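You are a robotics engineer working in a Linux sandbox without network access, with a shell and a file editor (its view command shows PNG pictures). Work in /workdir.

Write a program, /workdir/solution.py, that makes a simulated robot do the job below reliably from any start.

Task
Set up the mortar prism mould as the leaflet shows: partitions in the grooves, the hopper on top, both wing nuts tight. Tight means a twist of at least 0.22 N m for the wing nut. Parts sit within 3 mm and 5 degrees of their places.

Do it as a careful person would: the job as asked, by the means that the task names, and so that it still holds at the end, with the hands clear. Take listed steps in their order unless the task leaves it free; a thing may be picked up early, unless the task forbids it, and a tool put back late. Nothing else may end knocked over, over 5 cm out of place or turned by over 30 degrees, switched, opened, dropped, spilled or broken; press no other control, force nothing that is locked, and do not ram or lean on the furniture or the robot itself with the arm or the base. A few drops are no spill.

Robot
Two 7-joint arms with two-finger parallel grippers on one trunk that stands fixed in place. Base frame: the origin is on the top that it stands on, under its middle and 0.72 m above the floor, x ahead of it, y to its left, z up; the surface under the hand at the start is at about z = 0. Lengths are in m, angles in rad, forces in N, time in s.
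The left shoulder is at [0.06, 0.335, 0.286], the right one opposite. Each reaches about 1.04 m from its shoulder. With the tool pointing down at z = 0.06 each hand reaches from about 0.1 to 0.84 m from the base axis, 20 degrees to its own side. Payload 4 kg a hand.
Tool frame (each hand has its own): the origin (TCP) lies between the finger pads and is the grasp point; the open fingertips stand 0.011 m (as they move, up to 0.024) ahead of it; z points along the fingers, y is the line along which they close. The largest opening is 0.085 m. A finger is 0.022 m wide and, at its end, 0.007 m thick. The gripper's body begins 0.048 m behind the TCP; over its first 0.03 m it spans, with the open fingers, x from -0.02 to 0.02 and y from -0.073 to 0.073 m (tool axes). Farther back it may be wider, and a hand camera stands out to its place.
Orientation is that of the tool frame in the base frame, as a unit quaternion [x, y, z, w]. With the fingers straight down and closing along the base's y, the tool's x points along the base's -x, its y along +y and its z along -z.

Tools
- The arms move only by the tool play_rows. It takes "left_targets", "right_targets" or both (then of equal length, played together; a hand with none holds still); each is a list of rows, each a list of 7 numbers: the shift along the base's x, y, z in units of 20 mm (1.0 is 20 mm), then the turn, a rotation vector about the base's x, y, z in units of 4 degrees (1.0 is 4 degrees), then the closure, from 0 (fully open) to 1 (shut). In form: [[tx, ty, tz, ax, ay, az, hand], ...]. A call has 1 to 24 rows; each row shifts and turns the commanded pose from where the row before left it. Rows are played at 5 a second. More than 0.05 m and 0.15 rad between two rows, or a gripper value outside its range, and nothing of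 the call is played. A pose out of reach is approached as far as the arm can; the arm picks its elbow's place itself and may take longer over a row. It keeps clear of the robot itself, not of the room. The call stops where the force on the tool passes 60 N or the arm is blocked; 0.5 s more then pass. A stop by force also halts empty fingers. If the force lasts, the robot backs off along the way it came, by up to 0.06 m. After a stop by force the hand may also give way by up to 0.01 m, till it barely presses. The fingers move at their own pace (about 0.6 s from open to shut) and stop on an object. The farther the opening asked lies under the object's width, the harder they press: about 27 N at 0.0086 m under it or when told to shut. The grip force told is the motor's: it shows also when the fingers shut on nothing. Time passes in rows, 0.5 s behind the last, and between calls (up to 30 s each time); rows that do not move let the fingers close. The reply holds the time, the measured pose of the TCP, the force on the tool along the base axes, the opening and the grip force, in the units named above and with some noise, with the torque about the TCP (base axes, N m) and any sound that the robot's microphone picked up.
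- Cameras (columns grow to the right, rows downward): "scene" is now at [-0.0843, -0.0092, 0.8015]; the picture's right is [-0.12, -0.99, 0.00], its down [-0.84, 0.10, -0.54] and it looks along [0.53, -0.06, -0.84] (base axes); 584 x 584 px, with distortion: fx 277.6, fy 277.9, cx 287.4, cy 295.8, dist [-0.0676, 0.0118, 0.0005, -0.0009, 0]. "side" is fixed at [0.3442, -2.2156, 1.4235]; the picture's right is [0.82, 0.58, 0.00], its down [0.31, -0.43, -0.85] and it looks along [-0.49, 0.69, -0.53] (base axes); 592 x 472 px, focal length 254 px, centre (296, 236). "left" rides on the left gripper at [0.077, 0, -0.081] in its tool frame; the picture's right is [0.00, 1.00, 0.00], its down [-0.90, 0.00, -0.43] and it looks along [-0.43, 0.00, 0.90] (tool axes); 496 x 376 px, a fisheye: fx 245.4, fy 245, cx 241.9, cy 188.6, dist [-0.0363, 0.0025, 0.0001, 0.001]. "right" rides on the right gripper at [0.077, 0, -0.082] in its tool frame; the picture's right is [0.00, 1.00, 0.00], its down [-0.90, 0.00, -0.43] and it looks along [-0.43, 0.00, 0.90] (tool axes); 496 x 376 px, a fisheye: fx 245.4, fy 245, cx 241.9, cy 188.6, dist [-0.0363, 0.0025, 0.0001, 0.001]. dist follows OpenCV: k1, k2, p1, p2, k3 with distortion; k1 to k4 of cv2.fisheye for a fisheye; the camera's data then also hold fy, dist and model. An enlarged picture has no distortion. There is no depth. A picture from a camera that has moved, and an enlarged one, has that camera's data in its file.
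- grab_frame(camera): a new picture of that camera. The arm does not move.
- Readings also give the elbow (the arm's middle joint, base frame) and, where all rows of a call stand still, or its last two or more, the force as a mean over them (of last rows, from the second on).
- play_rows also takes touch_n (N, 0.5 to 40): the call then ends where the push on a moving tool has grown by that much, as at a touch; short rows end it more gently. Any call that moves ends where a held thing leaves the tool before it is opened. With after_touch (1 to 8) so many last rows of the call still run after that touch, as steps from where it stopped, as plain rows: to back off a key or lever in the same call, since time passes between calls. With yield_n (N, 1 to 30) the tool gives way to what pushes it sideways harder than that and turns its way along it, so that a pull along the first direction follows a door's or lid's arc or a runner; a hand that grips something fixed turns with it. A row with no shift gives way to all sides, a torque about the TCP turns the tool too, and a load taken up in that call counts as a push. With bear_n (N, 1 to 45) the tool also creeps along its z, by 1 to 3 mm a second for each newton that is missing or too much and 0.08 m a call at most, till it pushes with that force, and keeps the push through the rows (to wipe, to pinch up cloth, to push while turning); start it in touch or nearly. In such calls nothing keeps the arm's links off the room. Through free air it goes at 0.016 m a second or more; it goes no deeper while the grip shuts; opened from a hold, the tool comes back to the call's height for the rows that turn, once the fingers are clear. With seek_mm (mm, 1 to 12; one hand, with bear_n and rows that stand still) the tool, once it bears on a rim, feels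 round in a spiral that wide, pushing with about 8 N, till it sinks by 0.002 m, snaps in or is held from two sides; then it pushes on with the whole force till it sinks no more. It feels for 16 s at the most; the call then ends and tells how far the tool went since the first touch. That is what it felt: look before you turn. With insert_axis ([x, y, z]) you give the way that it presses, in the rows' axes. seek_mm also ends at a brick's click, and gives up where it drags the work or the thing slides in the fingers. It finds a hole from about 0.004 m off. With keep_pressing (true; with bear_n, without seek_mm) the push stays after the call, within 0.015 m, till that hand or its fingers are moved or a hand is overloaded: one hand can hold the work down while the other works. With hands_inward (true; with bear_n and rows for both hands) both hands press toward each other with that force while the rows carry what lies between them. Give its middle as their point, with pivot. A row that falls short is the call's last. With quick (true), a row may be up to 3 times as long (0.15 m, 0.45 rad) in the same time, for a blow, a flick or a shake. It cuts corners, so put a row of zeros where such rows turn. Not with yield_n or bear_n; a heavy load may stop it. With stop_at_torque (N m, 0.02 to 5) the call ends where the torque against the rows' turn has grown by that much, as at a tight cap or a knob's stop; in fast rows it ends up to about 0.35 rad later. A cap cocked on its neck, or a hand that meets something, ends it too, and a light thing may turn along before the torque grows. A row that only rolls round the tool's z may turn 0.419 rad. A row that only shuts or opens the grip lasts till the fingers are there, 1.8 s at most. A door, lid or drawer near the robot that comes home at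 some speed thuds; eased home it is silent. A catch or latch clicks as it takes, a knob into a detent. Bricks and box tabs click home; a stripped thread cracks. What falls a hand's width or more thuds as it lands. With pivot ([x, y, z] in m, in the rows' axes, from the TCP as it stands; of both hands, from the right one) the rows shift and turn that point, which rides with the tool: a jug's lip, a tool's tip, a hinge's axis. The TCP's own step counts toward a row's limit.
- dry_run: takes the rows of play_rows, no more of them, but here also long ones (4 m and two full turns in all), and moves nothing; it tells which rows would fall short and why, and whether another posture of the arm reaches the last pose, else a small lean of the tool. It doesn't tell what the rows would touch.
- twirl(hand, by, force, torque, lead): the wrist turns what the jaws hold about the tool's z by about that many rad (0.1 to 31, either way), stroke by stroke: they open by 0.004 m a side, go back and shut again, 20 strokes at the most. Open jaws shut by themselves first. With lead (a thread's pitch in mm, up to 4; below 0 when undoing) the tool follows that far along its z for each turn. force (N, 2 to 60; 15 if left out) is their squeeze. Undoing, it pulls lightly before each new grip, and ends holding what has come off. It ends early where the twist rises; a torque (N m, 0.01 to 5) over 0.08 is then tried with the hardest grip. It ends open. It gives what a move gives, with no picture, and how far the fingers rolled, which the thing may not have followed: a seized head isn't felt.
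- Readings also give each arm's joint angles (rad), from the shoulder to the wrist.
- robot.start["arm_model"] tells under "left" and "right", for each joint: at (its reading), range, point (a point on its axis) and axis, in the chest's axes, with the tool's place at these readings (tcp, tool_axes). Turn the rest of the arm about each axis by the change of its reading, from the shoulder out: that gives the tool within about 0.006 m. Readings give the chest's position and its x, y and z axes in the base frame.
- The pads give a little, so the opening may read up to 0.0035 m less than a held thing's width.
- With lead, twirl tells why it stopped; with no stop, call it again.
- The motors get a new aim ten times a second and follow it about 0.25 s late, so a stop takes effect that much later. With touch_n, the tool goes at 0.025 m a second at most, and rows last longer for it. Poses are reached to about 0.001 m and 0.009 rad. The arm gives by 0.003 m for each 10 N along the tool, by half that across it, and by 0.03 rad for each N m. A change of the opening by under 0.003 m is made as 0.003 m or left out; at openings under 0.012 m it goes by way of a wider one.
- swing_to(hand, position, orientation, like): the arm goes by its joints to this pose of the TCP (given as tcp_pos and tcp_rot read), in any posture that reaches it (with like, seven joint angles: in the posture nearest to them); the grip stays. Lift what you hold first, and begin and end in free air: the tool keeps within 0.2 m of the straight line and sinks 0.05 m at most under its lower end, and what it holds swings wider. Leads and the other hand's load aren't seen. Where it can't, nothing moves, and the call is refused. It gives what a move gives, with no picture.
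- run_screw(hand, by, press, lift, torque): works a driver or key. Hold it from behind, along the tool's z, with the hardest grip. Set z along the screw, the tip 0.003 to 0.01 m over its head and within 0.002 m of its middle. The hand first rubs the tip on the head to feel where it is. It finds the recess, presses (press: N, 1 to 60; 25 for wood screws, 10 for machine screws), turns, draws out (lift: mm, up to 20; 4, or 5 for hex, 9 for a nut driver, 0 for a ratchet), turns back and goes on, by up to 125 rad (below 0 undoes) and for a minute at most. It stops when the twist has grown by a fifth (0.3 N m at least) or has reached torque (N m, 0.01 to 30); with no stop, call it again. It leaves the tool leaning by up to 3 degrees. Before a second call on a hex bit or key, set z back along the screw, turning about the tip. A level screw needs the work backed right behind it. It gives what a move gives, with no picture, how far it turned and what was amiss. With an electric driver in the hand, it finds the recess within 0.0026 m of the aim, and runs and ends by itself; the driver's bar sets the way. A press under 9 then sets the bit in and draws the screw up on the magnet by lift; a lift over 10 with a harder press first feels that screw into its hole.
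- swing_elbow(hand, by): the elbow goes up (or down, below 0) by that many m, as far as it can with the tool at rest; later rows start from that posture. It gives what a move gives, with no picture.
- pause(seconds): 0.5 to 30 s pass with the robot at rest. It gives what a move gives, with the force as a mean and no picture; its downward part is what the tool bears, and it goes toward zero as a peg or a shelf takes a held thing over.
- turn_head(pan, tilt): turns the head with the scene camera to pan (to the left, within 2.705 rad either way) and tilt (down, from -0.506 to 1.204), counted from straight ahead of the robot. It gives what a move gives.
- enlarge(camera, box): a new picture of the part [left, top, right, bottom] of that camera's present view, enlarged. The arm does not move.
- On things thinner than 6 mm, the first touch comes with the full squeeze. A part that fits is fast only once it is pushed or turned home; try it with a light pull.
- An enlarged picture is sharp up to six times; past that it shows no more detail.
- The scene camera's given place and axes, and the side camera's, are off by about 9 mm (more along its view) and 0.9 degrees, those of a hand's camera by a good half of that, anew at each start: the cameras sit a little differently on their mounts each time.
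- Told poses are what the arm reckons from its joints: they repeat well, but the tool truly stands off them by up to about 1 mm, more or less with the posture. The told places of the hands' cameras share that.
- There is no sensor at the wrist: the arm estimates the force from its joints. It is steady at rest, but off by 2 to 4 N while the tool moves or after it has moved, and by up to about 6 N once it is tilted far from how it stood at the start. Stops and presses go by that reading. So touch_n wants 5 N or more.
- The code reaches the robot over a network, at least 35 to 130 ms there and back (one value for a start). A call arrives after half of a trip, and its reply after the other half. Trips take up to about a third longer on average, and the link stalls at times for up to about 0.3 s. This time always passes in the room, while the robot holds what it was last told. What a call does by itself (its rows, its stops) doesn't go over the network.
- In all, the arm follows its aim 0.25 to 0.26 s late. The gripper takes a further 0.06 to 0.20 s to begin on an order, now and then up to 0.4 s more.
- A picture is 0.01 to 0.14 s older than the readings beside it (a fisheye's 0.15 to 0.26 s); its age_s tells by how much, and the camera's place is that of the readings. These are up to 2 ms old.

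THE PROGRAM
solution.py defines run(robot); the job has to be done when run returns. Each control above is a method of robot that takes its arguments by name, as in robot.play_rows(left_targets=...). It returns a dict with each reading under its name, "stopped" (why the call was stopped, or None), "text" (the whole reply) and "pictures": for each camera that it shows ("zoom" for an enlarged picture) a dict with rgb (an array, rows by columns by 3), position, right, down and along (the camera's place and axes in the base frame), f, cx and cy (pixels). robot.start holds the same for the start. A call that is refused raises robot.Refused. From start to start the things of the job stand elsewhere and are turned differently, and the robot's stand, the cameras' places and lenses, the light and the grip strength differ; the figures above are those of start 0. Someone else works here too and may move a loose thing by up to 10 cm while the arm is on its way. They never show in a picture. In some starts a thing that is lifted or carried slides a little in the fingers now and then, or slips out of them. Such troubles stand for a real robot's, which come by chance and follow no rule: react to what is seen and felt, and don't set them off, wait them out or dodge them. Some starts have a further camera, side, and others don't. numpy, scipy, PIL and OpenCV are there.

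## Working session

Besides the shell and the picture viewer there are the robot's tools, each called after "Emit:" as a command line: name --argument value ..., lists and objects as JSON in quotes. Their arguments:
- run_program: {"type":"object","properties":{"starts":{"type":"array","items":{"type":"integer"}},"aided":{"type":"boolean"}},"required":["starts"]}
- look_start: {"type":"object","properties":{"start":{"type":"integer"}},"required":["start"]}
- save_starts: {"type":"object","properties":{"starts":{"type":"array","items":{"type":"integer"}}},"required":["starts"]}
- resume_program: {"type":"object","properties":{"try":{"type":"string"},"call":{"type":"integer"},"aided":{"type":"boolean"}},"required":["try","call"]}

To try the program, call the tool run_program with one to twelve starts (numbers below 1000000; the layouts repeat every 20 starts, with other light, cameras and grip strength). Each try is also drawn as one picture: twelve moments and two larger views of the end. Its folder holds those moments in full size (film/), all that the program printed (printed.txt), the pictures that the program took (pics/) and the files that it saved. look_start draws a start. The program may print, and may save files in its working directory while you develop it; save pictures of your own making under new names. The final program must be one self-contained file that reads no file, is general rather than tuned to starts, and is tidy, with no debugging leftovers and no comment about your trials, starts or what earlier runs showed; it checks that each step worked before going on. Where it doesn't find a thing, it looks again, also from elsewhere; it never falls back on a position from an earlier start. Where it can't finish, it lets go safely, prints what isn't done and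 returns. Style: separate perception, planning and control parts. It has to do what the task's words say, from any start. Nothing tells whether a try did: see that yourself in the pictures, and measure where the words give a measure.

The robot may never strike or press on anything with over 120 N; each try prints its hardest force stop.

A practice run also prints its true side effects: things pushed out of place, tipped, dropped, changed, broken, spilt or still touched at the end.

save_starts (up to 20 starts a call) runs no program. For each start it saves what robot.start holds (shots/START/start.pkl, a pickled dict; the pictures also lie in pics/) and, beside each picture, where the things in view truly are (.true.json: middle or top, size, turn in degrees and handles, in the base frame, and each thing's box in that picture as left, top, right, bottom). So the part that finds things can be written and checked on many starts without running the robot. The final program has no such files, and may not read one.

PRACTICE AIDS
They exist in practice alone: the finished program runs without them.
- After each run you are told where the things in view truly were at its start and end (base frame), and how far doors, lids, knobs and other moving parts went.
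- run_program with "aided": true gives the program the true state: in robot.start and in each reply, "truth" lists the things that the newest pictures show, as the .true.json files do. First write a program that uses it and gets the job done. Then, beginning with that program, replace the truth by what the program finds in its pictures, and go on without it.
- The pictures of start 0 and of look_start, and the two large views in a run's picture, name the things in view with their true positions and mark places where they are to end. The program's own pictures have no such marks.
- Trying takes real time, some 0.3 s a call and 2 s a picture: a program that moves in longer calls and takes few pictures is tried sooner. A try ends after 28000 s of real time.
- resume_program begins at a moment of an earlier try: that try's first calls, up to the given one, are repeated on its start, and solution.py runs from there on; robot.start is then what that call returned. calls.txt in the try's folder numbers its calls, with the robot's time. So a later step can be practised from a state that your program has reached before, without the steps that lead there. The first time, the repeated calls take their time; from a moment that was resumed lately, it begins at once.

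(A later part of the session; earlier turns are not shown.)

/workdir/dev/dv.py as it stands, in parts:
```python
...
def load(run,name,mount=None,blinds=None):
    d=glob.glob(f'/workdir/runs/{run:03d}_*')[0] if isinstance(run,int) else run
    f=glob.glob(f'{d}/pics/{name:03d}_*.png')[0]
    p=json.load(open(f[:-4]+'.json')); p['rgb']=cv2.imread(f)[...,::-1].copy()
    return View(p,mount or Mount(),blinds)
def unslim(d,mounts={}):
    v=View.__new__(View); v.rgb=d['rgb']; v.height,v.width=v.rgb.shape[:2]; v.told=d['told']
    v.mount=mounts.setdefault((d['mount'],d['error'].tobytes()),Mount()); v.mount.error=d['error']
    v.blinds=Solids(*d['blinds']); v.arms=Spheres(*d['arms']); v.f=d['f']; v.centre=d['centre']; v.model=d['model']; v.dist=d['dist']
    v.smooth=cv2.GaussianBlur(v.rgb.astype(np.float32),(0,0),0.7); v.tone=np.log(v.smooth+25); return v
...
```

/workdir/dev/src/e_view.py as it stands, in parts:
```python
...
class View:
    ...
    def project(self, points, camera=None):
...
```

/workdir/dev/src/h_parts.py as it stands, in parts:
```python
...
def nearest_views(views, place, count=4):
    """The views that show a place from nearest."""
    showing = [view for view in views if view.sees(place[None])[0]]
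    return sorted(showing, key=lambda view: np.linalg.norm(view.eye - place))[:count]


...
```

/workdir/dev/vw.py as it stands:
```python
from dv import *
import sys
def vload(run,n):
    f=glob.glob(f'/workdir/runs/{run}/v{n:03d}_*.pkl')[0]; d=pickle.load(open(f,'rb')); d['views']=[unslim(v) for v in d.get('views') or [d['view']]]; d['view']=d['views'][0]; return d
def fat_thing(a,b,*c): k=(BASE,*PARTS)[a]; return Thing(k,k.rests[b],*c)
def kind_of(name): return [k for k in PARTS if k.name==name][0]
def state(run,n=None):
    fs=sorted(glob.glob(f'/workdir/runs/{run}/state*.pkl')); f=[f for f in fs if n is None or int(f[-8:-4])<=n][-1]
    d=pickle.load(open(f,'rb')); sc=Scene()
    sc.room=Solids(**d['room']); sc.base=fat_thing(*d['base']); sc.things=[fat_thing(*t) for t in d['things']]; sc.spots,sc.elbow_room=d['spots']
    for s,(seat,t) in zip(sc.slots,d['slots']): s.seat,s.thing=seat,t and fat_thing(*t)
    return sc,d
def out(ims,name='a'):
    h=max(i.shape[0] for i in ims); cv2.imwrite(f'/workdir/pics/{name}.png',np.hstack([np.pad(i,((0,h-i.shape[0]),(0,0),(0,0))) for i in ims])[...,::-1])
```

```bash
cd /workdir/dev; grep -h " survey " ../runs/039_start13/log.txt ../runs/039_start8/log.txt | tr ';' '\n' | grep -E "survey|plate|partition" | grep -vE "\(0.33[0-9]+ 0.(18|19|22|23|31|32)|\(0.41[0-9]+ 0.35" | cut -c1-100; cat src/f_colour.py; sed -n '/^class View/,/^class EdgeProfiles/p' src/e_view.py; cat > /tmp/x.py <<'EOF'
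from vw import *
d=pickle.load(open('/workdir/runs/039_start13/survey035.pkl','rb')); V=[unslim(v) for v in d['views']]
P=np.array([0.385,0.062,0.019]); ims=[]
for v in nearest_views(V,P,6):
    u=v.project(P[None])[0].astype(int); im=np.pad(v.rgb,((110,110),(110,110),(0,0)))[u[1]:u[1]+220,u[0]:u[0]+220]; ims.append(cv2.resize(im,None,fx=2,fy=2,interpolation=cv2.INTER_CUBIC))
cv2.imwrite('/workdir/pics/a.png',np.vstack([np.hstack(ims[:3]),np.hstack(ims[3:])])[...,::-1])
EOF
python3 - < /tmp/x.py
```

```text
  57 p18 70s survey end plate upright (0.3390 0.0974 0.0246) -0 s0.84
 end plate upright (0.4847 0.2045 0.0152) -76 s0.82
 partition upright (0.4211 0.3568 0.0150) -9 s0.72
 138 p35 212s survey end plate flat (0.3861 0.0594 0.0057) -1 s0.58
 partition upright (0.4201 0.3594 0.0161) -9 s0.81
 180 p47 309s survey end plate flat (0.3857 0.0599 0.0073) -1 s0.59
 partition upright (0.3405 0.3159 0.0240) -0 s0.83
 partition upright (0.4210 0.3569 0.0166) -9 s0.81
 220 p59 386s survey end plate flat (0.3865 0.0599 0.0084) -1 s0.52
 partition upright (0.4210 0.3574 0.0149) -9 s0.73
 258 p71 451s survey end plate flat (0.3863 0.0601 0.0083) -1 s0.60
 partition upright (0.4201 0.3606 0.0161) -9 s0.77
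 297 p83 587s survey end plate flat (0.3859 0.0595 0.0077) -1 s0.58
 partition upright (0.4212 0.3579 0.0151) -9 s0.80
 334 p95 684s survey end plate flat (0.3812 0.0599 0.0076) -1 s0.52
 partition upright (0.4208 0.3571 0.0149) -9 s0.74
 374 p107 763s survey partition upright (0.3403 0.3174 0.0236) -0 s0.89
 partition upright (0.4202 0.3599 0.0174) -9 s0.79
 416 p119 868s survey end plate flat (0.3865 0.0606 0.0050) -1 s0.57
 partition upright (0.3400 0.2285 0.0237) 0 s0.87
 partition upright (0.3406 0.3160 0.0238) -0 s0.82
 partition upright (0.4211 0.3568 0.0166) -9 s0.80
 457 p131 956s survey end plate flat (0.3861 0.0603 0.0094) -1 s0.51
 partition upright (0.3400 0.3182 0.0220) 0 s0.87
 partition upright (0.4209 0.3566 0.0150) -9 s0.75
  57 p18 78s survey end plate upright (0.3367 0.0974 0.0252) 0 s0.74
 end plate upright (0.3369 0.1415 0.0228) -0 s0.70
 partition upright (0.3360 0.2914 0.0246) 1 s0.79
 partition upright (0.3806 0.3739 0.0141) -28 s0.66
 372 p112 512s survey hopper upright (0.3808 -0.3729 -0.0006) 5 s0.87
 414 p124 611s survey hopper upright (0.3812 -0.3723 -0.0018) 5 s0.89
 453 p136 693s survey hopper upright (0.3806 -0.3724 -0.0012) 5 s0.87
 494 p148 778s survey hopper upright (0.3802 -0.3727 -0.0010) 5 s0.85


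class Colours:
    """A picture's pixels sorted by material. Colours are judged against the bench top's own."""

    def __init__(self, view):
        red, green, blue = np.moveaxis(np.log(view.smooth + 12), 2, 0)
        reddish, yellowish = red - green, green - blue
        bench = self.surely_bench(reddish + yellowish, (np.abs(reddish - yellowish) < 0.15) & (green > 4))
        reddish, yellowish, light = (c - np.median(c[bench]) for c in (reddish, yellowish, green))
        warm = reddish + yellowish
        self.bench = (np.abs(warm) < 0.13) & (np.abs(reddish - yellowish) < 0.11) & (np.abs(light + 0.1) < 0.5)
        self.pale = (warm < -0.13) & (reddish > -0.25) & (light > -0.45)
        self.steel = (warm < -0.13) & (reddish > -0.3)
        self.red = reddish - yellowish > 0.22
        self.green = (reddish - yellowish < -0.2) & (reddish < -0.25)
        self.gold = (yellowish > 0.3) & (yellowish - reddish > 0.25) & ~self.green
        self.black = ((light < -0.8) | self.steel & (light < 0)) & ~self.green & ~self.red & ~self.gold

    @staticmethod
    def surely_bench(warmth, dull):
        """Of the dull colours that fill much of the picture, the bench top's is the warmest."""
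        counts, edges = np.histogram(warmth[dull], np.arange(0.1, 0.56, 0.01))
        counts = ndimage.gaussian_filter1d(counts.astype(float), 2.5, mode="nearest")
        peaks = np.flatnonzero((counts[1:-1] > counts[:-2]) & (counts[1:-1] >= counts[2:])) + 1
        peaks = peaks[counts[peaks] > 0.25 * counts[peaks].max(initial=0)]
        bench = dull & (np.abs(warmth - (edges[peaks[-1]] if len(peaks) else 0.3)) < 0.06)
        return bench | (bench.sum() < 50)
class View:
    """One picture with its camera. `blinds` (solids) and `arms` (spheres) are the robot in it."""

    def __init__(self, picture, mount, blinds=None, arms=None):
        self.rgb = np.asarray(picture["rgb"])
        self.height, self.width = self.rgb.shape[:2]
        axes = np.array([picture["right"], picture["down"], picture["along"]]).T
        self.told = pose(picture["position"], Rotation.from_matrix(axes).as_matrix())
        self.mount = mount
        self.blinds, self.arms = blinds or Solids(), arms or Spheres()
        self.f = np.array([picture["f"], picture.get("fy", picture["f"])])
        self.centre = np.array([picture["cx"], picture["cy"]])
        self.model, self.dist = picture.get("model"), picture.get("dist")
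        if self.model is None:
            self.centre = self.centre - 0.5
        self.smooth = cv2.GaussianBlur(self.rgb.astype(np.float32), (0, 0), 0.7)
        self.tone = np.log(self.smooth + 25)

    @property
    def camera(self):
        return self.told @ self.mount.error

    @property
    def eye(self):
        return self.camera[:3, 3]

    def colours(self):
        return Colours(self)

    def clear(self):
        """The pixels that show the room and not the robot."""
        hidden = silhouette(self.project(self.blinds.corners()), (self.height, self.width))
        away = np.linalg.norm(self.arms.centres - self.eye, axis=1)
        ahead = (self.arms.centres - self.eye) @ self.camera[:3, 2]
        for pixel, radius, reach, depth in zip(self.project(self.arms.centres), self.arms.radii, away, ahead):
            if depth > 0.3 * reach:
                size = self.f[0] * radius / reach * (reach / depth) ** (0.5 if self.model == "fisheye" else 1.5)
                cv2.circle(hidden, (int(pixel[0]), int(pixel[1])), int(size), 1, -1)
        hidden = cv2.dilate(hidden, disc(int(0.025 * self.f[0])))
        return self.inside(np.moveaxis(np.indices(hidden.shape)[::-1], 0, 2)) & (hidden == 0)

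    def project(self, points, camera=None):
        p = apply(inverse(self.camera if camera is None else camera), points)
        if self.model == "fisheye":
            radius = np.maximum(np.hypot(p[..., 0], p[..., 1]), 1e-9)
            angle = np.arctan2(radius, p[..., 2])
            bent = angle * np.polyval([*self.dist[::-1], 1], angle ** 2)
            flat = p[..., :2] * np.where(angle < 1.6, bent / radius, 1e4)[..., None]
        else:
            flat = p[..., :2] / np.maximum(p[..., 2:], 1e-4)
            if self.model == "radial":
                square = np.minimum((flat ** 2).sum(-1, keepdims=True), 3.0)
                flat = flat * (1 + square * (self.dist[0] + square * self.dist[1]))
        return self.centre + self.f * flat

    def locate(self, pixel, height):
        """The point at that height which shows at the pixel."""
        wanted = (np.asarray(pixel, float) - self.centre) / self.f
        flat = wanted.copy()
        for _ in range(12):
            shown = (self.project(np.r_[flat, 1.0], np.eye(4)) - self.centre) / self.f
            flat += (wanted - shown) * (1 + flat @ flat * (self.model == "fisheye")) ** 0.7
        ray = self.camera[:3, :3] @ np.r_[flat, 1.0]
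        return self.eye + ray * (height - self.eye[2]) / min(ray[2], -0.05)

    def inside(self, pixels, border=2):
        inside = ((pixels > border) & (pixels < (self.width - 1 - border, self.height - 1 - border))).all(-1)
        if self.model == "fisheye":
            inside &= np.linalg.norm(pixels - self.centre, axis=-1) < 0.97 * self.f[0]
        return inside

    def sees(self, points, others=None):
        """Which of the points are in the picture and not hidden."""
        seen = self.inside(self.project(points))
        screens = self.blinds if others is None else self.blinds + others
        seen[seen] = ~screens.hide(points[seen], self.eye)
        return seen


def disc(radius):
    return cv2.getStructuringElement(cv2.MORPH_ELLIPSE, (2 * radius + 1,) * 2)


def silhouette(pieces, size):
    """A mask of the convex pieces, each given by the pixels of its corners."""
    mask = np.zeros(size, np.uint8)
    for corners in (np.clip(pieces, -4000, 4000) * 8).astype(np.int32):
        cv2.fillConvexPoly(mask, cv2.convexHull(corners), 1, shift=3)
    return mask


def sample(image, pixels):
    """The image at a two-dimensional array of pixel places."""
    pixels = np.clip(pixels, -9, 9999).astype(np.float32)
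    return cv2.remap(image, pixels[..., 0], pixels[..., 1], cv2.INTER_LINEAR, borderMode=cv2.BORDER_REPLICATE)


class EdgeProfiles:
```

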